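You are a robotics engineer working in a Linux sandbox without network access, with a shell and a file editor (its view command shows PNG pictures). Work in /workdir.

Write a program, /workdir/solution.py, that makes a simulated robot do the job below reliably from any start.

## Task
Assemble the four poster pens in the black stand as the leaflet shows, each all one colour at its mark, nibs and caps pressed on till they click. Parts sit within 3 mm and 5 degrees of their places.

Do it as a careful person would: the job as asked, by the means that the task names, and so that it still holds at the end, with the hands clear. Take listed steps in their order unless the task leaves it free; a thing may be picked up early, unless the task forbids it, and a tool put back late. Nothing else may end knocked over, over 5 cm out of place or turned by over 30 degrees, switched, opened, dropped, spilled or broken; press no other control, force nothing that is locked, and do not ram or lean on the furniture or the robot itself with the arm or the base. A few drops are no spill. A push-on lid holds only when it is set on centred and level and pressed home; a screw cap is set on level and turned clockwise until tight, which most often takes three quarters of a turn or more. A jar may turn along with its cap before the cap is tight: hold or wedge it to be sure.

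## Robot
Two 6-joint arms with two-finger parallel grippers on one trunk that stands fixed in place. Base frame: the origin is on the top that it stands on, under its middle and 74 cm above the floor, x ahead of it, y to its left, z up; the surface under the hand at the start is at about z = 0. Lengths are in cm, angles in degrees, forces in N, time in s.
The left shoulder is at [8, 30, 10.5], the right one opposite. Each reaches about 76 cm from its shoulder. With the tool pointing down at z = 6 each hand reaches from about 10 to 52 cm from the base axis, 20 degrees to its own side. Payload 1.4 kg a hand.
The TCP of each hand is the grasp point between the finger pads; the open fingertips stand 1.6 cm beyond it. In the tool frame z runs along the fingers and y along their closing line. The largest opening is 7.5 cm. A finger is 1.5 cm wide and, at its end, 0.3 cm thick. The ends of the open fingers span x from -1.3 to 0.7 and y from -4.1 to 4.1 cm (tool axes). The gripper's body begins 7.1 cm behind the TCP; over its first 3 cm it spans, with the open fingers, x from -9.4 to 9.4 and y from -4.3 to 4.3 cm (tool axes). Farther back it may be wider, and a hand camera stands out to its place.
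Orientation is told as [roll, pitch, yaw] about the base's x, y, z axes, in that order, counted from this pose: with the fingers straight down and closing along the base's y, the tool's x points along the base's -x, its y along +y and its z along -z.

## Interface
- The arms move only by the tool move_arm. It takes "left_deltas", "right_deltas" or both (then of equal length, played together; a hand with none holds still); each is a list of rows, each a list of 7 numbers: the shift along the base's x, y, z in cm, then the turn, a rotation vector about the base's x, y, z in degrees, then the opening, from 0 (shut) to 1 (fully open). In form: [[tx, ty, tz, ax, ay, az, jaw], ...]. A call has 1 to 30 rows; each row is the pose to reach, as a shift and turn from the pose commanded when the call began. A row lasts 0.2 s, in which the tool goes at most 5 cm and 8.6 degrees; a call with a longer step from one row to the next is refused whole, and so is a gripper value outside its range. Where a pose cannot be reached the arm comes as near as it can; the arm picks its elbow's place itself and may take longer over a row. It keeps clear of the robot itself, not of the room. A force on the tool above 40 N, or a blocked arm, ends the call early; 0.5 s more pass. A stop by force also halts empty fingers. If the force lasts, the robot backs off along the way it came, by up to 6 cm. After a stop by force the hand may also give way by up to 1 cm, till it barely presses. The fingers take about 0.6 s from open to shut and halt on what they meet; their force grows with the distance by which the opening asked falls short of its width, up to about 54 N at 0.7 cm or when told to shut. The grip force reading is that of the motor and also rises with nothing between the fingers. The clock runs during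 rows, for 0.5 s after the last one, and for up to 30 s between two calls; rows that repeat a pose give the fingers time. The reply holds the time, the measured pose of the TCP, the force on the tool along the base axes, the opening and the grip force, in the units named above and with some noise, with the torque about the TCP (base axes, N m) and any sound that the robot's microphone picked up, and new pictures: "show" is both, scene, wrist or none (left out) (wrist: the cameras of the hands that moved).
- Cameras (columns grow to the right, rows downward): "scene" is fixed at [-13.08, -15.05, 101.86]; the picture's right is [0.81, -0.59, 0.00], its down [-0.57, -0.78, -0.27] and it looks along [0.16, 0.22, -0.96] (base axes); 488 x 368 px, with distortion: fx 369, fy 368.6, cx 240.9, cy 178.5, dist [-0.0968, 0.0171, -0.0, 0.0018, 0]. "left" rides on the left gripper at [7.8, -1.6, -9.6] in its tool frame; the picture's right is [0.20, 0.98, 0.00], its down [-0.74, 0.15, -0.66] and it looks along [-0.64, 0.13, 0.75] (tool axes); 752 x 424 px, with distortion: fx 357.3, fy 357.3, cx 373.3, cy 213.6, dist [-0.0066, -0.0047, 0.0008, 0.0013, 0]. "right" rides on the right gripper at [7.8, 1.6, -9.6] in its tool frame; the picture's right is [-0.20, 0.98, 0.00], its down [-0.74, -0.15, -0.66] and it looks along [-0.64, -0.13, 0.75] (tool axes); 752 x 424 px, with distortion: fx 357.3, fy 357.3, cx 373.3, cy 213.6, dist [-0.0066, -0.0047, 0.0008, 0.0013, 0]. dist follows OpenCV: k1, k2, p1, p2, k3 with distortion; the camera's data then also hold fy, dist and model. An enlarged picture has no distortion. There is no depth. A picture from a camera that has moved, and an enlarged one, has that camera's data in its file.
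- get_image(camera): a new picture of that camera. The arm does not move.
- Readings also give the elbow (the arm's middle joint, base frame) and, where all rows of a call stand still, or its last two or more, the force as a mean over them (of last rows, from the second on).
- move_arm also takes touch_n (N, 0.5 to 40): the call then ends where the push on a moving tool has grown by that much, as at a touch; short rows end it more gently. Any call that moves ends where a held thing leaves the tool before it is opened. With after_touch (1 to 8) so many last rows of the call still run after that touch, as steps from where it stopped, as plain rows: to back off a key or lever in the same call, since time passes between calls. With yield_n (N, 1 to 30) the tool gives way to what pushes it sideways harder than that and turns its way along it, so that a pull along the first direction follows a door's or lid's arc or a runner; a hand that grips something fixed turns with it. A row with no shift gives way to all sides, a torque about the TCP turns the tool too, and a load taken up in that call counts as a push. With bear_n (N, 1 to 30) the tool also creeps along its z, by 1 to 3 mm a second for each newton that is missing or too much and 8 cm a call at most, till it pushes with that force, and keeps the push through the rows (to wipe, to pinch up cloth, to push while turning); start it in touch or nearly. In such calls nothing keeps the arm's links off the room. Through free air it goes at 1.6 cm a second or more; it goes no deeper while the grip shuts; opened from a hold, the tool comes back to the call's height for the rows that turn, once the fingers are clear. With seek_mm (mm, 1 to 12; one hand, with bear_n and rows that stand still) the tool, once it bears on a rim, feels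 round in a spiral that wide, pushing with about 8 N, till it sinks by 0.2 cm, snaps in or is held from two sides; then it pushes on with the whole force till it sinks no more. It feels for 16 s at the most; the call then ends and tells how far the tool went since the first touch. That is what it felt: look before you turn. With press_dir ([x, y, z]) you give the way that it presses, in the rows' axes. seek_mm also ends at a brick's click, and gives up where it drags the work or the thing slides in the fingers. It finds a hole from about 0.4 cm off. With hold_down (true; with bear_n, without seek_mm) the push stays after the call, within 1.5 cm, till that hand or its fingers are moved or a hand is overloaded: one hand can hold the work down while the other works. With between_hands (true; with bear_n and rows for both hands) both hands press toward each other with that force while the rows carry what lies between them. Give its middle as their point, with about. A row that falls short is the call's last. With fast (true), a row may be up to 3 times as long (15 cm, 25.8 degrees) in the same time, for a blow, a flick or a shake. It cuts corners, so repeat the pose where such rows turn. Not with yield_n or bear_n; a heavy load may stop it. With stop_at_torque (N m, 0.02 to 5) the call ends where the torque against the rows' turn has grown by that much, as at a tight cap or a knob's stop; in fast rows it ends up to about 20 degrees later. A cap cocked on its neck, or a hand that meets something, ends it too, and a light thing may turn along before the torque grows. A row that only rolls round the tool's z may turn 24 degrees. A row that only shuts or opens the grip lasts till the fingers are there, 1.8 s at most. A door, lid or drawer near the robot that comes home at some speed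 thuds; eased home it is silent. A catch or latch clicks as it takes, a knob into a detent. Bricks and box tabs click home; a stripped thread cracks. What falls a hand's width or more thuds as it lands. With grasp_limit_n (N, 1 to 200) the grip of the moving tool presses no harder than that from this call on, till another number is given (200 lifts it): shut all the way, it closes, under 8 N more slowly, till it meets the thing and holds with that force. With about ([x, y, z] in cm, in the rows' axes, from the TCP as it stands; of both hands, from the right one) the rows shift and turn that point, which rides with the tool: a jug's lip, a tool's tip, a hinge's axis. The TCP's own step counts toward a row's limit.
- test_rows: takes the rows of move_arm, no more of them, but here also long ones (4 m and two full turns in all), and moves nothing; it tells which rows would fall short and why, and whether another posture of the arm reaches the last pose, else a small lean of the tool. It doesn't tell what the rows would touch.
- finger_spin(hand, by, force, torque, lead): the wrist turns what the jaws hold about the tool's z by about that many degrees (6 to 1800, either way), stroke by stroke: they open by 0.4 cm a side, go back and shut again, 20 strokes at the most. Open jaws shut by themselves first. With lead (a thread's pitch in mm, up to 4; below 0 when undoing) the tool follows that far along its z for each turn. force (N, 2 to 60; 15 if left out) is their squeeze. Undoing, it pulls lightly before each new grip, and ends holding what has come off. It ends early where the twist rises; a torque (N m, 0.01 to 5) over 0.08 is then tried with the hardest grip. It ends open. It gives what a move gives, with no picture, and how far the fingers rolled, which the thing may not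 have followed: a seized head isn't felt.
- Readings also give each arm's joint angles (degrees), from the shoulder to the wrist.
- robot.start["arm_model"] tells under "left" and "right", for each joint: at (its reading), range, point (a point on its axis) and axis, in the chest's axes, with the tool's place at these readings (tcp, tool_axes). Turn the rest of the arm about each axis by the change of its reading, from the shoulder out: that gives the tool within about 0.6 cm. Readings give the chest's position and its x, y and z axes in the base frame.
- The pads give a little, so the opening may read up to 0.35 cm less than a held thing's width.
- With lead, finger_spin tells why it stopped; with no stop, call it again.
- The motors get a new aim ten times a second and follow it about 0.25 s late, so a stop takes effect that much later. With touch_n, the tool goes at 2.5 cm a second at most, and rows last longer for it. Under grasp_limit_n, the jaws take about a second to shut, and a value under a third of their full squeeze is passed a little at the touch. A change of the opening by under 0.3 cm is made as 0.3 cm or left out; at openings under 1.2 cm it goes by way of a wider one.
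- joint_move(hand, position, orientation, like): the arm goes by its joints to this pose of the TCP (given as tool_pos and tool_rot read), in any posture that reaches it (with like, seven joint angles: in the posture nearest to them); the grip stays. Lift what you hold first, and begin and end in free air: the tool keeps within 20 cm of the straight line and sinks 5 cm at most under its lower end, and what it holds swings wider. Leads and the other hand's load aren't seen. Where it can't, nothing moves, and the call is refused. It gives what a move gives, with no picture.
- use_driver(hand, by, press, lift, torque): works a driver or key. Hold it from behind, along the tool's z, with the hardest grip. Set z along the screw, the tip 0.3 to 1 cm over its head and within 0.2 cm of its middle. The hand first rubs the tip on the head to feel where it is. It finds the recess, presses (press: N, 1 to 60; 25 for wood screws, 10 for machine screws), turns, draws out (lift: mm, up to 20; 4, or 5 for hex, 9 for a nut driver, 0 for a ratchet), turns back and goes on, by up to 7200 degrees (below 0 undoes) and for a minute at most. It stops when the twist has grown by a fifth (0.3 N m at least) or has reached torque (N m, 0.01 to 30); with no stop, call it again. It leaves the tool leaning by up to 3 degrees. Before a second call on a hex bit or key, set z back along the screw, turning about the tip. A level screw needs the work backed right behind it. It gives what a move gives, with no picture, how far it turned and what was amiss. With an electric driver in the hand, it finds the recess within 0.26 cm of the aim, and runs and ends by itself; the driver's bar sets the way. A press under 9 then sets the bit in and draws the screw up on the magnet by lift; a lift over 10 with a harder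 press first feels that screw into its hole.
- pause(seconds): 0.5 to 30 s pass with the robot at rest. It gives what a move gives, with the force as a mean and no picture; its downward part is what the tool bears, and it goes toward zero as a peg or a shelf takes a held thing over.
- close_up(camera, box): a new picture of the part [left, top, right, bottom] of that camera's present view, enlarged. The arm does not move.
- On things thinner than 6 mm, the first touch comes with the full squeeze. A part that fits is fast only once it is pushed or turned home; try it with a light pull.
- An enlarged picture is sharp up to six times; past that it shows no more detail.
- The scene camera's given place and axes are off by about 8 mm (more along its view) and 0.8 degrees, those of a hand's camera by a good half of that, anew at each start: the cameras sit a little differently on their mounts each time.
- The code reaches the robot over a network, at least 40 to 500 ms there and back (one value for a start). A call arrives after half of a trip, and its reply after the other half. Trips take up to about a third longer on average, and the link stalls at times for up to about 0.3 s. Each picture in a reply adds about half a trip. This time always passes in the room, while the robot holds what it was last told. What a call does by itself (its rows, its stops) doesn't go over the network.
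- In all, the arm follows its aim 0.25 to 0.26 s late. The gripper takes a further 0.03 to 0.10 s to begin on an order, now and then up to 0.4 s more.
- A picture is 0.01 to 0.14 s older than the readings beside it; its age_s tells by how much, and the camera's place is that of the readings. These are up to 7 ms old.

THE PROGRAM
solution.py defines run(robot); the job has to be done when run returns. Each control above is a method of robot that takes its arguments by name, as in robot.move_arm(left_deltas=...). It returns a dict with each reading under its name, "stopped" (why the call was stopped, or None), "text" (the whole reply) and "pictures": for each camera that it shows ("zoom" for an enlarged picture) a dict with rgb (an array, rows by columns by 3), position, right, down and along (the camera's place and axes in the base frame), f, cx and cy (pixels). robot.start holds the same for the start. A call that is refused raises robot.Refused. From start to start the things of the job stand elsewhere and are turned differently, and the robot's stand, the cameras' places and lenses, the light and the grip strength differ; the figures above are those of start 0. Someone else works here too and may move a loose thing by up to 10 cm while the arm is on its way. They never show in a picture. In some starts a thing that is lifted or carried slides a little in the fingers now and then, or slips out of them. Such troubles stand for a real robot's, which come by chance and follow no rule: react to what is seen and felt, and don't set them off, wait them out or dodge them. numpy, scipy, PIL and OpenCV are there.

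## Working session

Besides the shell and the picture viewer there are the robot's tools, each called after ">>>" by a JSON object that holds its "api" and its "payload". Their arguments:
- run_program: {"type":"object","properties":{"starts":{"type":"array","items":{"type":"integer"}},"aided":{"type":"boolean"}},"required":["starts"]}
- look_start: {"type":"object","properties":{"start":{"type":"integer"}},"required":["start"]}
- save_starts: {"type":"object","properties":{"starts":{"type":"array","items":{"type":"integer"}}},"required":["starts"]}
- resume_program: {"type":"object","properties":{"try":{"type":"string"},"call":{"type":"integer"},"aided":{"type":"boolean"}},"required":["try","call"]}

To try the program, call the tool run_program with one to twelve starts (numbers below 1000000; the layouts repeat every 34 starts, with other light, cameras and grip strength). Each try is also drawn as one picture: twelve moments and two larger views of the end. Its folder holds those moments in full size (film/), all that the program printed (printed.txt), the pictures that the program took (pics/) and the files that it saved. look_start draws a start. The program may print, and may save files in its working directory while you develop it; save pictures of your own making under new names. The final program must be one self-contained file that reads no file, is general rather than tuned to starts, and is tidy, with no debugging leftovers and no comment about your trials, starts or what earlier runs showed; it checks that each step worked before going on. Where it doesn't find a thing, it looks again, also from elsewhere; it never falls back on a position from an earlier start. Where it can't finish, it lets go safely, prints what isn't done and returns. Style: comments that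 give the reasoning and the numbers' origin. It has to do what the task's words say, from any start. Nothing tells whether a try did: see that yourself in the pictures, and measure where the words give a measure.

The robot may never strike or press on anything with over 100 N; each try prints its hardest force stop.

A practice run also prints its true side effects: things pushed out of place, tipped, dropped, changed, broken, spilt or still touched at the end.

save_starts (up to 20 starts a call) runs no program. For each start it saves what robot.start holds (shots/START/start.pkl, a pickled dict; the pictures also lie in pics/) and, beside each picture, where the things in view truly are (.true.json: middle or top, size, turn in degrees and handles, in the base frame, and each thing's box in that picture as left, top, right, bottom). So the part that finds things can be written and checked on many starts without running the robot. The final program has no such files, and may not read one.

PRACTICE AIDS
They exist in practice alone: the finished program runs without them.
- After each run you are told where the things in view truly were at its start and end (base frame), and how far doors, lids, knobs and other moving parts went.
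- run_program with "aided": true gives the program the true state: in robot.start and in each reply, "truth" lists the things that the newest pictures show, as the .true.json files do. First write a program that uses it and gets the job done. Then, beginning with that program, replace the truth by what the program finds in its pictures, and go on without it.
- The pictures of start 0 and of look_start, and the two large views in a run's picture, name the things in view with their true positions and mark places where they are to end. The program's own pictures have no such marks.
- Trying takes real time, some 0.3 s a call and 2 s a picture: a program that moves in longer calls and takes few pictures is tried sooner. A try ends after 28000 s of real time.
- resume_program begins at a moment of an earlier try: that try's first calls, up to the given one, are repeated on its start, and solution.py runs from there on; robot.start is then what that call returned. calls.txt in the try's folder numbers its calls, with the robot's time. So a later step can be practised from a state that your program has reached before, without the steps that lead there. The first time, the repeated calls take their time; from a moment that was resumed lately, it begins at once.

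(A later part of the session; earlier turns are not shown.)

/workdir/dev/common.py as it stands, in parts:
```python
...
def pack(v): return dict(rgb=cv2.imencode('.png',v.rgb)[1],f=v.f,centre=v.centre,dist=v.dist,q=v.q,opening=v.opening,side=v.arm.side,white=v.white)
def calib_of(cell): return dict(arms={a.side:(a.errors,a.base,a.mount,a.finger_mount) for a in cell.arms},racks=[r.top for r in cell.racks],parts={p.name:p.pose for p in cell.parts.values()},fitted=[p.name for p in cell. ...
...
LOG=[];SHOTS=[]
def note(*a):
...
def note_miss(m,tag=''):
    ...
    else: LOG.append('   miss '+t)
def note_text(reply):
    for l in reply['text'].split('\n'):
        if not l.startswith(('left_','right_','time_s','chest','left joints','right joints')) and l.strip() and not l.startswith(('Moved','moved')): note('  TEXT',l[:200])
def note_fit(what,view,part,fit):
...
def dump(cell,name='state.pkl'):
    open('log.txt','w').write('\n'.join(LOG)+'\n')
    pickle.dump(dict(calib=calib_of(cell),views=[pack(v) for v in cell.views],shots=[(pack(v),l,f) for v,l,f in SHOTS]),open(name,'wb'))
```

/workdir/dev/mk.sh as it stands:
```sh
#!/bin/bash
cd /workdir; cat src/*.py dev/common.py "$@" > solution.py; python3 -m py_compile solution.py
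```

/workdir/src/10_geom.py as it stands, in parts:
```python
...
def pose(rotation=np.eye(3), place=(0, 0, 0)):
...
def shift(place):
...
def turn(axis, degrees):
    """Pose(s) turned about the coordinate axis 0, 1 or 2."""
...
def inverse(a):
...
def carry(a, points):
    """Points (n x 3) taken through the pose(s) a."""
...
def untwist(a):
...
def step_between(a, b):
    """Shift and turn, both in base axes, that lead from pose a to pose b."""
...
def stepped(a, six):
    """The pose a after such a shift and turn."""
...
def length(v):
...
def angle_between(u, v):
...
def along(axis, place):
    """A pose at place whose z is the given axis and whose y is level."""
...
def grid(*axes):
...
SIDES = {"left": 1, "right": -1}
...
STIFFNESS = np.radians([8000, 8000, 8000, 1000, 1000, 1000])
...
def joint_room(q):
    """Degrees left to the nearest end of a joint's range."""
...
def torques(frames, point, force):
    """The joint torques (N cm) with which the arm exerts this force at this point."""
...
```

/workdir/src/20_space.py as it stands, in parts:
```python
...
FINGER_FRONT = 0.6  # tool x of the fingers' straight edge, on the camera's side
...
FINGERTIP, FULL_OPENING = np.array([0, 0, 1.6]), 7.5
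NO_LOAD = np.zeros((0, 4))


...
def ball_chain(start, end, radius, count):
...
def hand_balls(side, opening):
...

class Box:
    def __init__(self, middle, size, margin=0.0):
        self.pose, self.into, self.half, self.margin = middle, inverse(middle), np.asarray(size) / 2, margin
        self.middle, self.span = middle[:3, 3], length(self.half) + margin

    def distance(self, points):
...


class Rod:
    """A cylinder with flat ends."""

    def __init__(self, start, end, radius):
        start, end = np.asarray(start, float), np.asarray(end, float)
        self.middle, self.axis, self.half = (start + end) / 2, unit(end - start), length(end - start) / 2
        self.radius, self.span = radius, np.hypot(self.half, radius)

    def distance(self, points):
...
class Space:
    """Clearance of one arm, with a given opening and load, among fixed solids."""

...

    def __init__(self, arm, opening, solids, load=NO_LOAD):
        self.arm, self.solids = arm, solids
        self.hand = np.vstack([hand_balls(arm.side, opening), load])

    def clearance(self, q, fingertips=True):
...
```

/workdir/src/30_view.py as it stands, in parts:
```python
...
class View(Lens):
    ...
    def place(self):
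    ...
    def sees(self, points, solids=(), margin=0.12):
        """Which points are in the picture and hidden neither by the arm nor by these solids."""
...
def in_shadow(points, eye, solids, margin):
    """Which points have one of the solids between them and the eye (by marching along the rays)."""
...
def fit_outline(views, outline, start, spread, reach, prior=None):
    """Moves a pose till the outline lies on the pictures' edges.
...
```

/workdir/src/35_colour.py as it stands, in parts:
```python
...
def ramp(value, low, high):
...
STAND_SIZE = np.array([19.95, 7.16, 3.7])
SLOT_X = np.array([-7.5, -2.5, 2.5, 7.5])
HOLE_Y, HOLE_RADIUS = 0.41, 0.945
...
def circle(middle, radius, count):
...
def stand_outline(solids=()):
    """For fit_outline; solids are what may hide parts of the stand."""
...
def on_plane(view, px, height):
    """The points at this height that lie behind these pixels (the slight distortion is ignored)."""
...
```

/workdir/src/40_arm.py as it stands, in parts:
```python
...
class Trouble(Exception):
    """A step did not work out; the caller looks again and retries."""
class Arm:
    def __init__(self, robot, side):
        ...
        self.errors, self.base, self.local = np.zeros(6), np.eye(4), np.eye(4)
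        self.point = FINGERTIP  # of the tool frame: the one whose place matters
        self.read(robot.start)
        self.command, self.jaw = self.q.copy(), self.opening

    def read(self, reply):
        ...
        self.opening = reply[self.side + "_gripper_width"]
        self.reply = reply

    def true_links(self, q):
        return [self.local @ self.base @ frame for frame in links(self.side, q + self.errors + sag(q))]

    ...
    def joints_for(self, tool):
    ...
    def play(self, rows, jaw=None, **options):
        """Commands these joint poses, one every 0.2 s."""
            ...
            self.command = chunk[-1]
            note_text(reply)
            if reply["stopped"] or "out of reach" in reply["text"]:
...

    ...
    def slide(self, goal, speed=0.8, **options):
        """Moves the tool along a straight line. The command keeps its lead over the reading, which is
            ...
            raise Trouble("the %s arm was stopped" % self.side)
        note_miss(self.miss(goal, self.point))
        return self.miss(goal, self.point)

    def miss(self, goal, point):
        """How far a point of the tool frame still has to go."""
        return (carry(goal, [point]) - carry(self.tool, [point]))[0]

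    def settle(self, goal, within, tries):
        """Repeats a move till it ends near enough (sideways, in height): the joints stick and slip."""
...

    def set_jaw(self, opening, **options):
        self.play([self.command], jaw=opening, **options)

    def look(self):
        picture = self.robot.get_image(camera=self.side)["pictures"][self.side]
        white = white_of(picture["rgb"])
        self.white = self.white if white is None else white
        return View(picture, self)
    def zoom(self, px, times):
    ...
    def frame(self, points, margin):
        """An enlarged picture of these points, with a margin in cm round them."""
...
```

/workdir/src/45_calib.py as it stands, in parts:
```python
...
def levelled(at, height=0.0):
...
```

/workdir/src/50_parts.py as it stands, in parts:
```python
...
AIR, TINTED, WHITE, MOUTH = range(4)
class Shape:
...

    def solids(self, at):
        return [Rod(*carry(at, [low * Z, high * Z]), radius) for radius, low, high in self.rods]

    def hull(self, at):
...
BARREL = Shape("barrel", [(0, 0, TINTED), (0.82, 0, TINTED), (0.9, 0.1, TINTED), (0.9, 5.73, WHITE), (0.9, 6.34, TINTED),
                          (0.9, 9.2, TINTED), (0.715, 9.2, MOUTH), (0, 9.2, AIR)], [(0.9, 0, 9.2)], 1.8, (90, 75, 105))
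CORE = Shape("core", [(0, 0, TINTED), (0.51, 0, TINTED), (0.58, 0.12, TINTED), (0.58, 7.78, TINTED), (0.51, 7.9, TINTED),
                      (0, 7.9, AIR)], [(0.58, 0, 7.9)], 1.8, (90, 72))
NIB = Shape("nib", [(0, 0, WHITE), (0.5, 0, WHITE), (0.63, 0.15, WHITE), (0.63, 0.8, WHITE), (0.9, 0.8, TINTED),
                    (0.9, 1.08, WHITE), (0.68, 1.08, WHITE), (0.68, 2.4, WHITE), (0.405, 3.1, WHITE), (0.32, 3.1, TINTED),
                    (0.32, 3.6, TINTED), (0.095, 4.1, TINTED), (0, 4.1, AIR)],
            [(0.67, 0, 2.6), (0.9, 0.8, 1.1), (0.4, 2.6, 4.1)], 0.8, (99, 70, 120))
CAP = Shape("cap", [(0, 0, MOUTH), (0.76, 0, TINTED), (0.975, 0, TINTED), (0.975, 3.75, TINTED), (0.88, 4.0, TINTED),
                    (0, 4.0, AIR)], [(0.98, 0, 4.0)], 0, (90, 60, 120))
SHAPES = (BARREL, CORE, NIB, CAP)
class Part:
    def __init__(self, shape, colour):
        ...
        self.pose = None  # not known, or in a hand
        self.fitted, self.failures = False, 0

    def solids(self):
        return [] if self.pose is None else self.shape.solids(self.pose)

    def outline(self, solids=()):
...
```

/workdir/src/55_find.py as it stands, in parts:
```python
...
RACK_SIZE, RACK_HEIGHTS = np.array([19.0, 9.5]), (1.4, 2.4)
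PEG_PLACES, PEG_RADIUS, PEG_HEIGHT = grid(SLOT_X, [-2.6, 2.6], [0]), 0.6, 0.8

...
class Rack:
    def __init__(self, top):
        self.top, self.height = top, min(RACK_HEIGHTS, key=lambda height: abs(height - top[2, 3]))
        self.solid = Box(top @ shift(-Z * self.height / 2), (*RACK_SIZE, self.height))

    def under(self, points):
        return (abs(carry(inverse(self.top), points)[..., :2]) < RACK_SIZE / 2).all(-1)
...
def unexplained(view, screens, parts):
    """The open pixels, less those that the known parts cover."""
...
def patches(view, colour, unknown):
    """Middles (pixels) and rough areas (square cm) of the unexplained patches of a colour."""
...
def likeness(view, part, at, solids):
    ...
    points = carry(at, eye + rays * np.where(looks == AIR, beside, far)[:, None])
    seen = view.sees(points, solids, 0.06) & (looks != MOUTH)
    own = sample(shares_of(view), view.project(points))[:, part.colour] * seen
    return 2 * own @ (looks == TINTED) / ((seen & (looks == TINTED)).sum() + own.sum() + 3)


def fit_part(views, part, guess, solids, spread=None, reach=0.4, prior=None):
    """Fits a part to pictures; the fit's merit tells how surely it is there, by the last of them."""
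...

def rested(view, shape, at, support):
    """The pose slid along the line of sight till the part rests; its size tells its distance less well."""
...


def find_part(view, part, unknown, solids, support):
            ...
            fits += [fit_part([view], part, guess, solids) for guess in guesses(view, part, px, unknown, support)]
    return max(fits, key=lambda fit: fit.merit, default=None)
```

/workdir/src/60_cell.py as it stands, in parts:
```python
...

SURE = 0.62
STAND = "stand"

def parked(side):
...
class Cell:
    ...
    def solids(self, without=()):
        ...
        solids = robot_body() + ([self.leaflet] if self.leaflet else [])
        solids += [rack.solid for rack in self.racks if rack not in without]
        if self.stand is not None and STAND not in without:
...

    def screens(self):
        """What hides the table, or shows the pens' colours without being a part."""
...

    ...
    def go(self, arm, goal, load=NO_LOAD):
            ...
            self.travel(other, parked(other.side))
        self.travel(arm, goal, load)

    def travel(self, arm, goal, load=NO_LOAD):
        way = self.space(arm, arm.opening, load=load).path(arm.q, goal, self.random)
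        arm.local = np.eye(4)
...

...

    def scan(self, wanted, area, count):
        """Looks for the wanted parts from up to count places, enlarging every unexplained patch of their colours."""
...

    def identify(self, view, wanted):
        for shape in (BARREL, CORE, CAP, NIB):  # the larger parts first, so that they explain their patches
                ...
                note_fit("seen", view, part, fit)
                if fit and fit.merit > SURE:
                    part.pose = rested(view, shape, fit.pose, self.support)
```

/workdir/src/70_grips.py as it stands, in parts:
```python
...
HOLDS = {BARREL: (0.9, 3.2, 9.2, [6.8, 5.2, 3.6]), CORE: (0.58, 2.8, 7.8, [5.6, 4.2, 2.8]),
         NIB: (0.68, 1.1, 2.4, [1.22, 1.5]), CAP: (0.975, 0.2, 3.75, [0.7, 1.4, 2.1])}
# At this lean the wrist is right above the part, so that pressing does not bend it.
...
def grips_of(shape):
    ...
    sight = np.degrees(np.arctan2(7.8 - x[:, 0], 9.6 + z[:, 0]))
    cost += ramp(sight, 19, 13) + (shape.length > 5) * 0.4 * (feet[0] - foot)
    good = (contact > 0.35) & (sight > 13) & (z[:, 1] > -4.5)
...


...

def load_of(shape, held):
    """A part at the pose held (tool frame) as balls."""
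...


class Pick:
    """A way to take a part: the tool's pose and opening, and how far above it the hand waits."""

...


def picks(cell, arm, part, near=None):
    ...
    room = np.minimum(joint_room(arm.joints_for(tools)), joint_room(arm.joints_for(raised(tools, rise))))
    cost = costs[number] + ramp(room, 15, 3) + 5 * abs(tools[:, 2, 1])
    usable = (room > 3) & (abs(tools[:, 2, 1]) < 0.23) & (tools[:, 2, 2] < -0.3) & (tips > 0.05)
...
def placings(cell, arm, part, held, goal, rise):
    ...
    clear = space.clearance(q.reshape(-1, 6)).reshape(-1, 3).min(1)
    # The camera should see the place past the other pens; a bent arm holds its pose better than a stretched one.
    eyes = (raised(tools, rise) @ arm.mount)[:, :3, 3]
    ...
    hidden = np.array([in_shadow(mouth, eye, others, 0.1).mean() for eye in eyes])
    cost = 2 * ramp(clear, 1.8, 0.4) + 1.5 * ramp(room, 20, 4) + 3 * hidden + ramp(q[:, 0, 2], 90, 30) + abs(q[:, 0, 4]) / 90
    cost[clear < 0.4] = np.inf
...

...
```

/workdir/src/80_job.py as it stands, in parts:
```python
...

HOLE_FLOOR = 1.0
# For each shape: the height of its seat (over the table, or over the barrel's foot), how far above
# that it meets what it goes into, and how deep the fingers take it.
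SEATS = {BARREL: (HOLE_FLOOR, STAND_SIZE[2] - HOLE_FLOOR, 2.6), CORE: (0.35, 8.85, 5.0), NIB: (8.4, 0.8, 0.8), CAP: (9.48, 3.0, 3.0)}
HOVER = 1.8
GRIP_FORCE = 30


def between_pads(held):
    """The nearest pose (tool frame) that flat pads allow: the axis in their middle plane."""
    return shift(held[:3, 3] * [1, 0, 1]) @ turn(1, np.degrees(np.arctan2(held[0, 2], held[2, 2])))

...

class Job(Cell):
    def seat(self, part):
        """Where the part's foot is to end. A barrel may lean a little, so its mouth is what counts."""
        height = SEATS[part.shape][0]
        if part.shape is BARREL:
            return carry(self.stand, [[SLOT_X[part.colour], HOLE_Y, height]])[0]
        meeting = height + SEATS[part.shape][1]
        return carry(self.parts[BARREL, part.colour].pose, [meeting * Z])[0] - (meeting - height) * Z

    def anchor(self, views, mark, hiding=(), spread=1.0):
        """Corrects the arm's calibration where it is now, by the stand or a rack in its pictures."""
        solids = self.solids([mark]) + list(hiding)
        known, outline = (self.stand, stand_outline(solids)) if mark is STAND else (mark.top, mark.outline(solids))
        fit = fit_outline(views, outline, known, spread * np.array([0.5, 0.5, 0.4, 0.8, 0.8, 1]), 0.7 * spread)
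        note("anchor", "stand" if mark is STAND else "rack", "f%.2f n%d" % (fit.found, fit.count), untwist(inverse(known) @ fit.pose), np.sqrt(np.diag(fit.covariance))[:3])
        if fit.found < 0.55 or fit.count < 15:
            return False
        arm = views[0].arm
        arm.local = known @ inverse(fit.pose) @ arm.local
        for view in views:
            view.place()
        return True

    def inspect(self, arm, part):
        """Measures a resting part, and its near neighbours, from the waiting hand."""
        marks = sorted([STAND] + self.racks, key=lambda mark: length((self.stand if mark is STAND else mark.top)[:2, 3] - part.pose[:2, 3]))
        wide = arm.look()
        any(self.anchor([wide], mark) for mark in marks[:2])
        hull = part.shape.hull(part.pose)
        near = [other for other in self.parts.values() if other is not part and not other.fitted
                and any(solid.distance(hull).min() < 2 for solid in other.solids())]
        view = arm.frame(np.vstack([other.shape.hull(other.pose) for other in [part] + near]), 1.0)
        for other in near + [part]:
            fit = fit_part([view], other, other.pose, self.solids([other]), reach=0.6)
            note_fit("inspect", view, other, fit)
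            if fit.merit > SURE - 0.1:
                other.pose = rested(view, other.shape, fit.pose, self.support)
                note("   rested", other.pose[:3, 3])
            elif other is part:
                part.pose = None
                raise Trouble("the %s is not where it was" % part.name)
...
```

View /workdir/tmp/a.png

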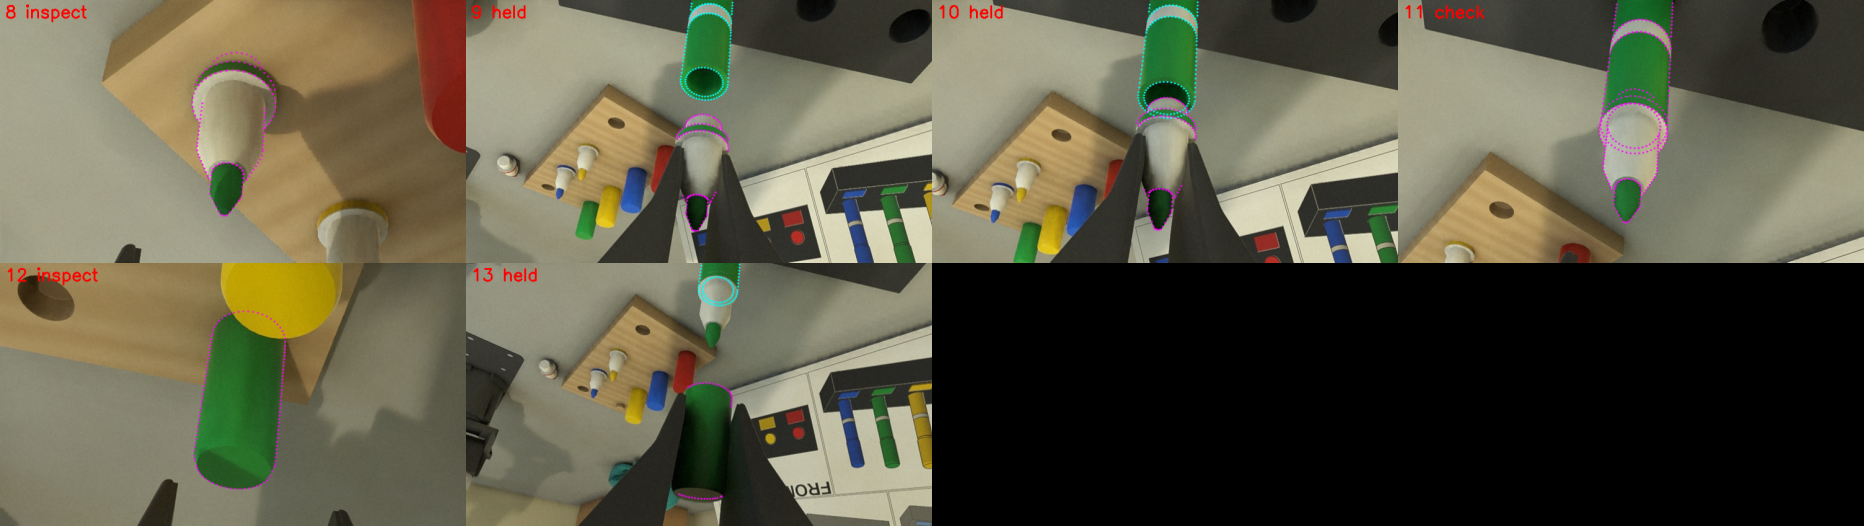

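```bash
cd /workdir && python3 - <<'E'
def sub(f,*pairs):
    s=open(f).read()
    for a,b in zip(pairs[::2],pairs[1::2]):
        assert a in s,(f,a)
        s=s.replace(a,b)
    open(f,'w').write(s)
def cut(f,a,b,new):
    s=open(f).read();i=s.index(a);j=s.index(b,i) if b else len(s);open(f,'w').write(s[:i]+new+s[j:])
open('dev/ed.py','w').write('''def sub(f,*pairs):
    s=open(f).read()
    for a,b in zip(pairs[::2],pairs[1::2]):
        assert a in s,(f,a)
        s=s.replace(a,b)
    open(f,'w').write(s)
def cut(f,a,b,new):
    s=open(f).read();i=s.index(a);j=s.index(b,i) if b else len(s);open(f,'w').write(s[:i]+new+s[j:])
''')
sub('src/20_space.py','NO_LOAD = np.zeros((0, 4))\n','',
 'class Box:\n','class Box:\n    colour = None\n\n',
 'def __init__(self, start, end, radius):','def __init__(self, start, end, radius, colour=None):',
 'self.radius, self.span = radius, np.hypot(self.half, radius)','self.radius, self.span, self.colour = radius, np.hypot(self.half, radius), colour',
 'def __init__(self, arm, opening, solids, load=NO_LOAD):','def __init__(self, arm, opening, solids):',
 'np.vstack([hand_balls(arm.side, opening), load])','np.vstack([hand_balls(arm.side, opening)] + ([arm.part.shape.balls(arm.held)] if arm.part else []))',
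 'with a given opening and load','with a given opening and what it holds')
sub('src/50_parts.py','''    def solids(self, at):
        return [Rod(*carry(at, [low * Z, high * Z]), radius) for radius, low, high in self.rods]
''','''    def balls(self, at):
        return np.vstack([ball_chain(*carry(at, [low * Z, high * Z]), radius, int((high - low) / radius) + 2)
                          for radius, low, high in self.rods])
''','''    def solids(self):
        return [] if self.pose is None else self.shape.solids(self.pose)
''','''    def solids(self, at=None):
        at = self.pose if at is None else at
        return [] if at is None else [Rod(*carry(at, [low * Z, high * Z]), radius, self.colour)
                                      for radius, low, high in self.shape.rods]

    def lose(self, near):
        self.pose, self.fitted, self.clicked, self.last_place = None, False, False, near[:3, 3]
''','self.fitted, self.failures = False, 0','self.fitted, self.clicked, self.last_place, self.failures = False, False, None, 0')
cut('src/70_grips.py','def load_of(','class Pick:','')
sub('src/70_grips.py','CAP: (0.975, 0.2, 3.75, [0.7, 1.4, 2.1])','CAP: (0.975, 0.2, 3.75, [1.5, 0.7, 2.3])',
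 '(shape.length > 5) * 0.4 * (feet[0] - foot)','0.4 * abs(feet[0] - foot)',
 'cost = costs[number] + ramp(room, 15, 3) + 5 * abs(tools[:, 2, 1])','cost = costs[number] + ramp(room, 15, 3) + 5 * abs(tools[:, 2, 1]) + stretch(arm, part.pose)',
 '+ ramp(q[:, 0, 2], 90, 30) + abs','+ 1.5 * stretch(arm, goal) + abs',
 '    # The camera should see the place past the other pens; a bent arm holds its pose better than a stretched one.','    # The camera should see the place past the other pens.',
 'class Pick:','''def stretch(arm, at):
    """The cost of working far from the shoulder, where the joints' friction moves the hand most."""
    return 2 * ramp(length(at[:2, 3] - [6, 30 * SIDES[arm.side]]), 30, 70)


class Pick:''')
sub('src/40_arm.py','''        self.point = FINGERTIP  # of the tool frame: the one whose place matters
''','''        self.part, self.held = None, None  # what it holds, and that thing's pose in the tool frame
        self.snapped = False
''','''        self.reply = reply
''','''        self.reply = reply
        self.snapped |= any(line.startswith("heard") and ("snap" in line or "click" in line)
                            for line in reply.get("text", "").splitlines())
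''','''        note_miss(self.miss(goal, self.point))
        return self.miss(goal, self.point)

    def miss(self, goal, point):
        """How far a point of the tool frame still has to go."""
        return (carry(goal, [point]) - carry(self.tool, [point]))[0]
''','''        note_miss(self.miss(goal))
        return self.miss(goal)

    def miss(self, goal):
        """How far the held part's foot, or else the fingertips, still have to go."""
        point = [self.held[:3, 3] if self.part else FINGERTIP]
        return (carry(goal, point) - carry(self.tool, point))[0]
''','note_text(reply)','note_text(reply, self)')
sub('dev/common.py','def note_text(reply):\n','TRACE=[]\ndef note_text(reply,arm):\n    TRACE.append((arm.side,arm.command.copy(),arm.q.copy(),len(LOG),reply["time_s"],reply[arm.side+"_ft_force"]))\n','views=[pack(v) for v in cell.views],','views=[pack(v) for v in cell.views],trace=TRACE,')
sub('src/55_find.py','''    seen = view.sees(points, solids, 0.06) & (looks != MOUTH)
''','''    seen = view.sees(points, solids, 0.06) & (looks != MOUTH)
    kin = [solid for solid in solids if solid.colour == part.colour]  # these may show behind it
    seen &= (looks != AIR) | ~in_shadow(carry(at, eye + rays * (beside + 12)[:, None]), view.camera[:3, 3], kin, 0.1)
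''','''def rested(view''','''def right_way_round(view, part, fit, solids):
    """A cap looks much the same from both ends; its chamfer and its mouth decide."""
    if part.shape is not CAP:
        return fit
    other = fit_part([view], part, fit.pose @ shift(CAP.length * Z) @ turn(1, 180), solids, reach=0.25)
    note("   flip", fit.found, other.found)
    return other if other.found > fit.found + 0.02 else fit


def rested(view''','''    return max(fits, key=lambda fit: fit.merit, default=None)''','''    best = max(fits, key=lambda fit: fit.merit, default=None)
    return right_way_round(view, part, best, solids) if best and best.merit > 0.4 else best''',
'''PEG_PLACES, PEG_RADIUS, PEG_HEIGHT = grid(SLOT_X, [-2.6, 2.6], [0]), 0.6, 0.8''','''ROW_Y, PEG_RADIUS, PEG_HEIGHT = 2.6, 0.65, 0.8  # the low rack has a row of holes and a row of pegs''')
sub('src/60_cell.py',', load=NO_LOAD','',', load=load','','goal, load)','goal)',', load)',')',
 'SURE = 0.62\n','# The merit above which a fit is taken for the part; false fits seldom pass 0.4.\nSURE = {BARREL: 0.62, CORE: 0.7, NIB: 0.52, CAP: 0.7}\n','fit.merit > SURE:','fit.merit > SURE[shape]:',
 '''    def screens(self):''','''    def pegs(self):
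        """The bare pegs: in the row where caps stand, across from the nibs."""
        pegs = []
        for rack in self.racks:
            feet = [(part.shape, carry(inverse(rack.top), part.pose[None, :3, 3])[0]) for part in self.parts.values()
                    if part.pose is not None and part.pose[2, 2] > 0.99 and rack.under(part.pose[None, :3, 3])[0]]
            rack.peg_side = np.sign(sum(foot[1] * ((shape is CAP) - (shape is NIB)) for shape, foot in feet)) or rack.peg_side
            rows = [ROW_Y * rack.peg_side] if rack.peg_side else [-ROW_Y, ROW_Y]
            pegs += [Rod(*carry(rack.top, [place, place + PEG_HEIGHT * Z]), PEG_RADIUS) for place in grid(SLOT_X, rows, [0])
                     if rack.height == RACK_HEIGHTS[0] and all(length((foot - place)[:2]) > 1 for _, foot in feet)]
        return pegs

    def screens(self):''','solids += [rack.solid for rack in self.racks if rack not in without]','solids += [rack.solid for rack in self.racks if rack not in without] + self.pegs()')
sub('src/55_find.py','''(*RACK_SIZE, self.height))
''','''(*RACK_SIZE, self.height))
        self.peg_side = 0
''')
cut('src/60_cell.py','    def scan(self','    def identify','''    def suspects(self, view, wanted):
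        """Pixels and places of the patches in the wanted parts' colours that nothing known explains."""
        unknown = unexplained(view, self.screens(), self.parts.values())
        spots = np.array([px for colour in {part.colour for part in wanted if part.pose is None}
                          for px, _ in patches(view, colour, unknown)]).reshape(-1, 2)
        places = on_plane(view, spots, 2)
        near = abs(places[:, 0] - 21) < 23
        return spots[near], places[near]

    def scan(self, wanted, area, count):
        """Looks for the wanted parts from up to count places, enlarging every patch that may be one."""
        earlier = []
        while len(earlier) < count and any(part.pose is None for part in wanted):
            hints = [self.suspects(view, wanted)[1] for view in earlier]
            view = self.look_over(np.vstack([area] + 4 * hints), earlier, (20, 32))
            earlier.append(view)
            done = []
            for _ in range(5):
                spots, places = self.suspects(view, wanted)
                far = length(places - view.camera[:3, 3])
                new = (far < 45) & ~np.any([(abs(spots - middle) < reach).all(1) for middle, reach in done], 0)
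                if not new.any():
                    break
                # A window of about 23 x 13 cm round the patch that has most others near it.
                spots, times = spots[new], np.clip(far[new].mean() / 11, 1.6, 4)
                reach = view.size / 2 / times - 3 * view.f[0] / far[new].mean()
                near = (abs(spots - spots[:, None]) < 1.3 * reach).all(-1)
                group = spots[near[near.sum(1).argmax()]]
                done.append(((group.min(0) + group.max(0)) / 2, 1.01 * np.maximum(reach, 0)))
                self.identify(view.arm.zoom(done[-1][0], times), wanted)

    def survey(self):
        self.measure_mounts()
        self.calibrate_on_stand()
        self.find_furniture()
        self.scan(list(self.parts.values()), NEAR_AREA[abs(NEAR_AREA[:, 1] - self.stand[1, 3]) < 40], 12)
        self.surveyed = True

    def search(self, part):
        """Looks for a part round where it was last, then everywhere."""
        if part.last_place is not None:
            area = grid(np.arange(-10, 11, 2.5), np.arange(-10, 11, 2.5), [1]) + part.last_place * [1, 1, 0]
            self.scan([part], area[area[:, 0] > 5], 4)
        self.scan([part], grid(np.arange(2, 40, 4), np.arange(-40, 84, 4), [1]), 12)
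        if part.pose is None:
            raise Trouble("the %s is nowhere to be seen" % part.name)

    def find_stand_again(self):
        """Finds the stand after it may have been moved; what is in it goes along."""
        area, earlier = grid(np.arange(-12, 13, 4), np.arange(-12, 13, 4), [4]) + self.stand[:3, 3], []
        for _ in range(6):
            earlier.append(self.look_over(area, earlier, (28, 40)))
            sighting = self.sight_stand(earlier[-1])
            if sighting:
                move = levelled(earlier[-1].camera @ sighting[2]) @ inverse(self.stand)
                note("stand moved", step_between(self.stand, move @ self.stand))
                self.stand = move @ self.stand
                for part in self.parts.values():
                    part.pose = move @ part.pose if part.fitted else part.pose
                return
        raise Trouble("the stand is nowhere to be seen")

''')
cut('src/80_job.py','HOLE_FLOOR =','def between_pads','''HOLE_FLOOR = 1.0
# For each shape: what it goes into or onto, the height of its foot over that one's foot when it is
# home, and how far above that the two first meet. The barrel's height counts from the table.
SEATS = {BARREL: (None, HOLE_FLOOR, STAND_SIZE[2] - HOLE_FLOOR), CORE: (BARREL, 0.35, 8.85),
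         NIB: (BARREL, 8.4, 0.8), CAP: (NIB, 1.08, 3.0)}
HOVER = 1.8  # above the meeting place: more than the arm sags, plus the calibration's error
CORE_DEPTH = 5.0  # the fingers cannot follow the core into the barrel; from there it slides home
CARRY_FORCE = 30


''')
cut('src/80_job.py','class Job(Cell):',None,'''class Job(Cell):
    def base_of(self, part):
        return self.parts.get((SEATS[part.shape][0], part.colour))

    def seat(self, part):
        """Where the part's foot is to end. A pen may lean a little, so its top is what counts."""
        _, height, entry = SEATS[part.shape]
        if part.shape is BARREL:
            return carry(self.stand, [[SLOT_X[part.colour], HOLE_Y, height]])[0]
        return carry(self.base_of(part).pose, [(height + entry) * Z])[0] - entry * Z

    def way_in(self, part):
        """The part's pose where the fingers let go, and how far above that it hovers."""
        entry = SEATS[part.shape][2]
        depth = 2.5 if part.shape is CORE else entry
        return shift(self.seat(part) + (entry - depth) * Z), depth + HOVER

    def anchor(self, views, mark, hiding=(), spread=1.0):
        """Corrects the arm's calibration where it is now, by the stand or a rack in its pictures."""
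        solids = self.solids([mark]) + list(hiding)
        known, outline = (self.stand, stand_outline(solids)) if mark is STAND else (mark.top, mark.outline(solids))
        fit = fit_outline(views, outline, known, spread * np.array([0.5, 0.5, 0.4, 0.8, 0.8, 1]), 0.7 * spread)
        note("anchor", "stand" if mark is STAND else "rack", "f%.2f n%d" % (fit.found, fit.count), untwist(inverse(known) @ fit.pose))
        if fit.found < 0.6 or fit.count < 15:
            return False
        correct(views, known @ inverse(fit.pose))
        return True

    def inspect(self, arm, part):
        """Measures a resting part, and its near neighbours, from the waiting hand."""
        marks = sorted([STAND] + self.racks,
                       key=lambda mark: length((self.stand if mark is STAND else mark.top)[:2, 3] - part.pose[:2, 3]))
        wide = arm.look()
        anchored = any(self.anchor([wide], mark) for mark in marks[:2])
        hull = part.shape.hull(part.pose)
        near = [other for other in self.parts.values() if other is not part and not other.fitted
                and any(solid.distance(hull).min() < 2 for solid in other.solids())]
        view = arm.frame(np.vstack([other.shape.hull(other.pose) for other in [part] + near]), 1.0)
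        solids = self.solids([part])
        fit = fit_part([view], part, part.pose, solids, reach=0.6)
        if fit.merit < SURE[part.shape]:
            note_fit("doubt", view, part, fit)
            known = [other for other in self.parts.values() if other is not part]
            found = find_part(view, part, unexplained(view, self.screens(), known), solids, self.support)
            fit = found if found and found.merit > fit.merit else fit
        fit = right_way_round(view, part, fit, solids)
        note_fit("inspect", view, part, fit)
        if fit.merit < SURE[part.shape] - 0.15:
            part.lose(part.pose)
            raise Trouble("the %s is not where it was" % part.name)
        # So near, the part's size tells its distance as well as an anchor does, and better than the calibration.
        part.pose = rested(view, part.shape, fit.pose, self.support)
        correct([view], shift((0.5 if anchored else 1) * (part.pose - fit.pose)[:3, 3]))
        note("   rested", (part.pose - fit.pose)[:3, 3])
        for other in near:
            fit = fit_part([view], other, other.pose, self.solids([other]), reach=0.6)
            note_fit("near", view, other, fit)
            if fit.merit > SURE[other.shape]:
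                other.pose = rested(view, other.shape, fit.pose, self.support)

    def grasp(self, part, pick, force):
        """Shuts the fingers on a part; gives the pick as it was finally made."""
        arm = pick.arm
        self.go(arm, arm.joints_for(raised(pick.tool, pick.rise)))
        arm.set_jaw(pick.opening)
        self.inspect(arm, part)
        pick = next(picks(self, arm, part, pick), None)
        if pick is None:
            raise Trouble("the %s needs another grip" % part.name)
        note("pick open %.2f cost %.2f" % (pick.opening, pick.cost))
        arm.set_jaw(pick.opening)
        for height in np.linspace(pick.rise - 1.1, 0, int(pick.rise))[:-1]:
            arm.settle(raised(pick.tool, height), (0.25, 0.4), 4)
        arm.settle(pick.tool, (0.18, 0.12), 5)
        arm.set_jaw(0, grasp_limit_n=force)
        note("grip", arm.opening, arm.reply[arm.side + "_gripper_force"], arm.miss(pick.tool))
        # The pads give by up to 0.35 cm.
        if not -0.38 < arm.opening - 2 * HOLDS[part.shape][0] < 0.15:
            arm.set_jaw(pick.opening)
            raise Trouble("the fingers missed the %s" % part.name)
        arm.part, arm.held = part, between_pads(inverse(arm.tool) @ part.pose)
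        return pick

    def fetch(self, part):
        pick = plan(self, part, *self.way_in(part))
        if pick is None:
            raise Trouble("there is no grip for the %s" % part.name)
        pick = self.grasp(part, pick, CARRY_FORCE)
        part.pose, start = None, pick.arm.tool
        for height in np.linspace(0, pick.rise, 4)[1:]:
            pick.arm.slide(raised(start, height))
        return pick.arm

    def aim(self, arm, first):
        """Measures the held part and its place in one picture."""
        part, base = arm.part, self.base_of(arm.part)
        mouth = self.seat(part) + SEATS[part.shape][2] * Z
        views = [arm.look()] if first else []
        anchored = first and self.anchor(views, STAND, part.solids(arm.tool @ arm.held))
        shown = [part.shape.hull(arm.tool @ arm.held), circle(mouth, 1, 8)[0]] + [mouth - 3.5 * Z] * bool(base)
        views.append(arm.frame(np.vstack(shown), 0.9))
        view, hiding = views[-1], part.solids(arm.tool @ arm.held)
        if base:
            spread = [0.15, 0.15, 0.05, 1, 1] if anchored else [0.4, 0.4, 0.15, 1, 1] if first else [0.1, 0.1, 0.03, 0.3, 0.3]
            fit = fit_part(views, base, base.pose, self.solids([base]) + hiding, spread, 0.5 if first else 0.25)
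            note_fit("target", view, base, fit)
            note("   moved", untwist(inverse(base.pose) @ fit.pose))
            seen = fit.found > 0.55 and fit.count > 20
            base.pose = fit.pose if seen else base.pose
        else:
            seen = self.anchor(views, STAND, hiding, 0.3)
        if first and not seen:
            self.stand_in_doubt = True
            raise Trouble("the place for the %s is not where it was" % part.name)
        guess, solids = view.tool @ arm.held, self.solids()
        fit = fit_part([view], part, guess, solids, [0.3, 0.2, 0.3, 2, 3] if first else [0.15, 0.1, 0.1, 0.7, 1], 0.5 if first else 0.25)
        if fit.found < 0.7:  # it may have slid or swung between the pads
            note_fit("doubt", view, part, fit)
            grip = shift(carry(inverse(arm.held), [FINGERTIP / 2])[0] * Z)
            fits = [fit_part([view], part, guess @ grip @ shift([x, 0, z]) @ turn(1, swing) @ inverse(grip), solids, [0.4, 0.2, 0.4, 2, 5], 0.5)
                    for x, z, swing in grid([0], [-1.4, -0.7, 0, 0.7], [-20, -10, 0, 10, 20])]
            best = max(fits, key=lambda fit: fit.found * min(fit.count, 60))
            fit = best if best.found > fit.found + 0.1 else fit
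        note_fit("held", view, part, fit)
        note("   moved in hand", untwist(inverse(guess) @ fit.pose), "off", fit.pose[:3, 3] - self.seat(part))
        if fit.found > 0.5:
            arm.held = inverse(view.tool) @ fit.pose

    def over_seat(self, arm, height):
        """The tool's pose in which the held part is this high above where it first meets its place."""
        return upright_at(arm.tool, arm.held, self.seat(arm.part) + (SEATS[arm.part.shape][2] + height) * Z)

    def insert(self, arm):
        part = arm.part
        goal, rise = self.way_in(part)
        tool, cost = placings(self, arm, part, arm.held, goal, rise)
        if cost == np.inf:
            raise Trouble("the hand has no room to put the %s in" % part.name)
        self.go(arm, arm.joints_for(raised(tool, rise)))
        self.aim(arm, True)
        arm.snapped = False
        arm.settle(self.over_seat(arm, 0.9), (0.3, 0.3), 3)
        for attempt in range(9):
            above = arm.command
            # Going steadily down keeps the joints' friction on one side, and the errors small.
            for height in (0.6, 0.35):
                arm.slide(self.over_seat(arm, height))
            if attempt % 3 == 0:
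                self.aim(arm, False)
            for height in (0.1, -0.2):
                arm.slide(self.over_seat(arm, height))
            if arm.settle(self.over_seat(arm, -0.5), (np.inf, 0.22), 2):
                break
            note("blocked")
            arm.play(np.linspace(arm.command, above, 4)[1:])
            arm.slide(self.over_seat(arm, 1.0))
        else:
            raise Trouble("the %s does not go in" % part.name)
        depth = SEATS[part.shape][2] - (0.1 if part.shape is BARREL else 0.25)
        if part.shape is CORE:
            depth = min(CORE_DEPTH, carry(inverse(arm.held), PAD_RIM)[:, 2].min() - 0.4)
        for height in np.linspace(-0.5, -depth, int(depth / 0.7) + 1)[1:]:
            if not arm.settle(self.over_seat(arm, height), (np.inf, 0.25), 3):
                break
        part.fitted = True
        note("in", (arm.tool @ arm.held)[:3, 3] - self.seat(part), arm.reply[arm.side + "_ft_force"])

    def press(self, arm):
        """Pushes straight down on the held part, harder step by step, till it snaps."""
        part = arm.part
        arm.set_jaw(0, grasp_limit_n=200)
        rest = arm.command
        for force in range(6, 40, 3):
            if arm.snapped or abs(arm.reply[arm.side + "_ft_force"][2]) > 36:
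                break
            # The joints are springs: these offsets make them push along the pen and not to the side.
            lead = torques(arm.true_links(arm.q), self.seat(part), -force * Z) / STIFFNESS
            if not arm.play(np.linspace(arm.command, rest + lead, 3)[1:]):
                break
            note("press", force, (arm.tool @ arm.held)[:3, 3] - self.seat(part), arm.reply[arm.side + "_ft_force"])
        arm.play(np.linspace(arm.command, rest, 5)[1:])
        part.clicked = arm.snapped

    def release(self, arm):
        """Opens the fingers and lifts them clear of the part."""
        part, arm.part = arm.part, None
        part.pose = arm.tool @ arm.held
        arm.play([arm.q + 0.3 * (arm.command - arm.q)], jaw=2 * HOLDS[part.shape][0] + 1)
        tips = carry(arm.tool, [[-0.65, 0, 1.6], [FINGER_FRONT, 0, 1.6]])[:, 2].min()
        away = raised(arm.tool, part.shape.hull(part.pose)[:, 2].max() - tips + 1.2)
        arm.slide(stepped(arm.tool, step_between(arm.tool, away) / 3))
        arm.settle(away, (0.5, 0.5), 2)

    def check(self, arm, part):
        """Looks whether the part has gone home."""
        shown = self.base_of(part) if part.shape is CORE else part
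        part.pose = shift(self.seat(part))
        views = [arm.look()]
        self.anchor(views, STAND)
        views.append(arm.frame(np.vstack([shown.shape.hull(shown.pose), part.pose[:3, 3] - Z]), 1.0))
        fit = fit_part(views, shown, shown.pose, self.solids([shown]), [0.2, 0.2, 0.5, 2, 2])
        note_fit("check", views[-1], shown, fit)
        note("   off", fit.pose[:3, 3] - self.seat(shown))
        if fit.found < 0.6 or length(fit.pose[:3, 3] - self.seat(shown)) > 0.8:
            if not part.clicked:
                part.lose(part.pose)
                raise Trouble("the %s is not in its place" % part.name)
        else:
            shown.pose = fit.pose

    def advance(self, part):
        """Takes a part from wherever it is to its place, and presses it home if it is one that snaps."""
        arm = next((arm for arm in self.arms if arm.part is part), None)
        if self.stand_in_doubt:
            self.find_stand_again()
            self.stand_in_doubt = False
        if not part.fitted:
            if arm is None and part.pose is None:
                self.search(part)
            arm = arm or self.fetch(part)
            self.insert(arm)
            # Fingers that lie across the pen cannot press: the wrist would give way.
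            if part.shape in (NIB, CAP) and (arm.snapped or angle_between(arm.tool[:3, 2], -Z) < 35):
                self.press(arm)
            self.release(arm)
            self.check(arm, part)
        if not self.done(part):
            pick = plan(self, part, None, 0)
            if pick is None:
                raise Trouble("there is no grip to press the %s with" % part.name)
            arm = pick.arm
            arm.snapped = False
            self.grasp(part, pick, 200)
            self.press(arm)
            self.release(arm)
            self.check(arm, part)
        if not self.done(part):
            raise Trouble("the %s did not snap" % part.name)

    def done(self, part):
        return part.fitted and (part.clicked or part.shape in (BARREL, CORE))

    def recover(self):
        """After a trouble: notes what has slipped out, and lifts the hands off the work."""
        for arm in self.arms:
            if arm.part and arm.opening < HOLDS[arm.part.shape][0]:
                note("lost", arm.part.name, arm.tool[:3, 3])
                arm.part.lose(arm.tool)
                arm.part = None
            elif arm.part and arm.part.fitted:
                self.release(arm)
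            for _ in range(4):
                up = raised(arm.tool, 1.2)
                if self.space(arm, arm.opening).clearance(arm.q)[0] > 1 or joint_room(arm.joints_for(up)) < 0:
                    break
                arm.slide(up)

    def stage(self, shape):
        """One step of the leaflet, for all pens that have come this far."""
        before = SHAPES[:SHAPES.index(shape)]
        parts = [self.parts[shape, colour] for colour in range(4) if all(self.done(self.parts[s, colour]) for s in before)]
        while True:
            # A part in a hand comes first, one that gave trouble last: its neighbours may make room.
            left = [part for part in parts if not self.done(part) and part.failures < 3]
            if not left:
                return
            part = min(left, key=lambda part: (all(arm.part is not part for arm in self.arms), part.failures,
                                               part.pose is None or part.pose[2, 2] < 0.9))
            try:
                self.advance(part)
            except Trouble as trouble:
                note("TROUBLE", trouble)
                part.failures += 1
                self.recover()
''')
sub('src/80_job.py','class Job(Cell):\n','''def correct(views, move):
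    """Moves the arm of these pictures within the model of the room."""
    views[0].arm.local = move @ views[0].arm.local
    for view in views:
        view.place()


class Job(Cell):
    stand_in_doubt = False

''')
sub('src/40_arm.py','''    def set_jaw(self, opening, **options):
        self.play([self.command], jaw=opening, **options)
''','''    def set_jaw(self, opening, **options):
        change = abs(opening - self.jaw)
        if 0.03 < change < 0.35:  # the gripper does not make small changes
            self.play([self.command], jaw=opening + 0.7)
        if change > 0.03 or options:
            self.play([self.command], jaw=opening, **options)
''')
E
cat > dev/full.py <<'E'
def run(robot):
    import traceback,time
    job=Job(robot)
    try:
        job.survey();note('SURVEYED',len(TRACE),[p.name for p in job.parts.values() if p.pose is None])
        pickle.dump(dict(calib=calib_of(job),views=[]),open('survey.pkl','wb'))
        for shape in SHAPES:
            job.stage(shape);note('STAGE DONE',shape.name,job.arms[0].reply['time_s'],job.arms[1].reply['time_s'])
            pickle.dump(dict(calib=calib_of(job),views=[]),open(shape.name+'.pkl','wb'))
            if shape is CORE:
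                v=job.look_over(np.array([job.seat(job.parts[NIB,c]) for c in range(4)]),[],(16,22))
                v=v.arm.frame(np.array([job.seat(job.parts[NIB,c]) for c in range(4)]),2)
                for c in range(4): note_fit('cores',v,job.parts[BARREL,c],fit_part([v],job.parts[BARREL,c],job.parts[BARREL,c].pose,job.solids([job.parts[BARREL,c]])))
        for a in job.arms: job.travel(a,parked(a.side))
    except Exception: note(traceback.format_exc());print(LOG[-1][-300:])
    print('undone',[p.name for p in job.parts.values() if not job.done(p)],'troubles',sum('TROUBLE' in l for l in LOG),'blocked',LOG.count('blocked'),'cpu %d'%time.process_time())
    dump(job)
E
python3 tmp/p1.py | grep -c plan; dev/mk.sh dev/full.py
```

```text
16
```

>>> {"api": "run_program", "payload": {"starts": [17,4]}}

```text
start 17: the program ran to its end; ended at 299 s after 131 calls; force stops 0; side effects: none; picture: runs/019_start17/film.png
truly, at the start (base frame, cm): iron pen stand middle [15.5, 12.7, 1.9], turned -150.0 degrees; red pen barrel middle [21.6, 33.0, 5.2], turned -90.0 degrees; red ink core middle [16.4, 38.0, 4.6], turned -90.0 degrees; yellow pen barrel middle [21.6, 43.0, 5.2], turned -90.0 degrees; yellow ink core middle [16.4, 28.0, 4.6], turned -90.0 degrees; green pen barrel middle [21.6, 28.0, 5.2], turned -90.0 degrees; blue pen barrel middle [21.6, 38.0, 5.2], turned -90.0 degrees; blue ink core middle [16.4, 33.0, 4.6], turned -90.0 degrees; red pen nib middle [12.3, -19.6, 0.7], turned -138.0 degrees; red pen cap middle [21.6, -4.0, 3.4], turned -90.0 degrees; yellow pen nib middle [16.4, -9.0, 2.7], turned -90.0 degrees; yellow pen cap middle [21.6, -14.0, 3.4], turned -90.0 degrees; green pen nib middle [16.4, -4.0, 2.7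], turned -90.0 degrees; green pen cap middle [21.6, -19.0, 3.4], turned -90.0 degrees; blue pen nib middle [16.4, -14.0, 2.7], turned -90.0 degrees; blue pen cap middle [21.6, -9.0, 3.4], turned -90.0 degrees
truly, at the end (base frame, cm): iron pen stand middle [15.5, 12.7, 1.9], turned -150.0 degrees; red pen barrel middle [23.2, 40.3, 3.3], turned 100.0 degrees; red ink core middle [16.4, 38.0, 4.6], turned -90.0 degrees; yellow pen barrel middle [21.6, 43.0, 5.2], turned -90.0 degrees; yellow ink core middle [16.4, 28.0, 4.6], turned -90.0 degrees; green pen barrel middle [21.6, 28.0, 5.2], turned -90.0 degrees; green ink core middle [16.4, 43.0, 4.6], turned -90.0 degrees; blue pen barrel middle [21.6, 38.0, 5.2], turned -89.0 degrees; blue ink core middle [16.4, 33.0, 4.6], turned -90.0 degrees; red pen nib middle [12.3, -19.6, 0.7], turned -138.0 degrees; red pen cap middle [21.6, -4.0, 3.4], turned -90.0 degrees; green pen nib middle [16.4, -4.0, 2.7], turned -90.0 degrees; barrel rack middle [19.0, 35.5, 1.2], turned -90.0 degrees; pen set leaflet middle [42.3, 6.0, 13.3], turned -102.0 degrees
^^^^^^^^^^^^^^^^^^^^^^^^^^^^^^^^^^^^^^^^^^^^^^
  File "solution.py", line 42, in carry
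    return np.asarray(points, float) @ np.swapaxes(a[..., :3, :3], -1, -2) + a[..., None, :3, 3]
                                                   ~^^^^^^^^^^^^^
TypeError: 'NoneType' object is not subscriptable

undone ['red barrel', 'yellow barrel', 'green barrel', 'blue barrel', 'red core', 'yellow core', 'green core', 'blue core', 'red nib', 'yellow nib', 'green nib', 'blue nib', 'red cap', 'yellow cap', 'green cap', 'blue cap'] troubles 12 blocked 0 cpu 85

start 4: the program ran to its end; ended at 455 s after 173 calls; force stops 0; side effects: pen barrel green is still touched; picture: runs/019_start4/film.png
truly, at the start (base frame, cm): iron pen stand middle [24.0, 11.9, 1.9], turned 79.0 degrees; red pen barrel middle [21.6, 33.0, 5.2], turned -90.0 degrees; red ink core middle [16.4, 38.0, 4.6], turned -90.0 degrees; yellow pen barrel middle [21.6, 43.0, 5.2], turned -90.0 degrees; green pen barrel middle [21.6, 28.0, 5.2], turned -90.0 degrees; green ink core middle [16.4, 43.0, 4.6], turned -90.0 degrees; blue pen barrel middle [21.6, 38.0, 5.2], turned -90.0 degrees; blue ink core middle [16.4, 33.0, 4.6], turned -90.0 degrees; red pen nib middle [16.4, -19.0, 2.7], turned -90.0 degrees; red pen cap middle [21.6, -4.0, 3.4], turned -90.0 degrees; yellow pen nib middle [16.4, -9.0, 2.7], turned -90.0 degrees; yellow pen cap middle [21.6, -14.0, 3.4], turned -90.0 degrees; green pen nib middle [16.4, -4.0, 2.7], turned -90.0 degrees; green pen cap middle [23.6, -23.2, 1.0], turned -96.0 degrees; blue pen cap middle [21.6, -9.0, 3.4], turned -90.0 degrees; barrel rack middle [19.0, 35.5, 1.2], turned -90.0 degrees
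truly, at the end (base frame, cm): iron pen stand middle [24.0, 11.9, 1.9], turned 79.0 degrees; red pen barrel middle [30.4, 24.9, 0.9], turned -54.0 degrees; red ink core middle [16.9, 37.6, 4.6], turned -85.0 degrees; yellow pen barrel middle [26.0, 25.2, 0.9], turned 112.0 degrees; yellow ink core middle [17.6, 27.6, 4.6], turned -77.0 degrees; green pen barrel middle [22.3, 28.1, 10.6], turned -96.0 degrees; green ink core middle [16.6, 42.6, 4.6], turned -87.0 degrees; blue pen barrel middle [19.7, 42.9, 3.3], turned -172.0 degrees; blue ink core middle [17.3, 32.6, 4.6], turned -77.0 degrees; red pen nib middle [16.4, -19.0, 2.7], turned -90.0 degrees; red pen cap middle [21.6, -4.0, 3.4], turned -90.0 degrees; yellow pen nib middle [16.4, -9.0, 2.7], turned -90.0 degrees; yellow pen cap middle [21.6, -14.0, 3.4], turned -90.0 degrees; green pen nib middle [16.4, -4.0, 2.7], turned -90.0 degrees; green pen cap middle [23.6, -23.2, 1.0], turned -96.0 degrees; blue pen cap middle [21.6, -9.0, 3.4], turned -90.0 degrees
^^^^^^^^^^^^^^^^^^^^^^^^^^^^^^^^^^^^^^^^^^^^^^
  File "solution.py", line 42, in carry
    return np.asarray(points, float) @ np.swapaxes(a[..., :3, :3], -1, -2) + a[..., None, :3, 3]
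                                                   ~^^^^^^^^^^^^^
TypeError: 'NoneType' object is not subscriptable

undone ['red barrel', 'yellow barrel', 'green barrel', 'blue barrel', 'red core', 'yellow core', 'green core', 'blue core', 'red nib', 'yellow nib', 'green nib', 'blue nib', 'red cap', 'yellow cap', 'green cap', 'blue cap'] troubles 12 blocked 0 cpu 80
```

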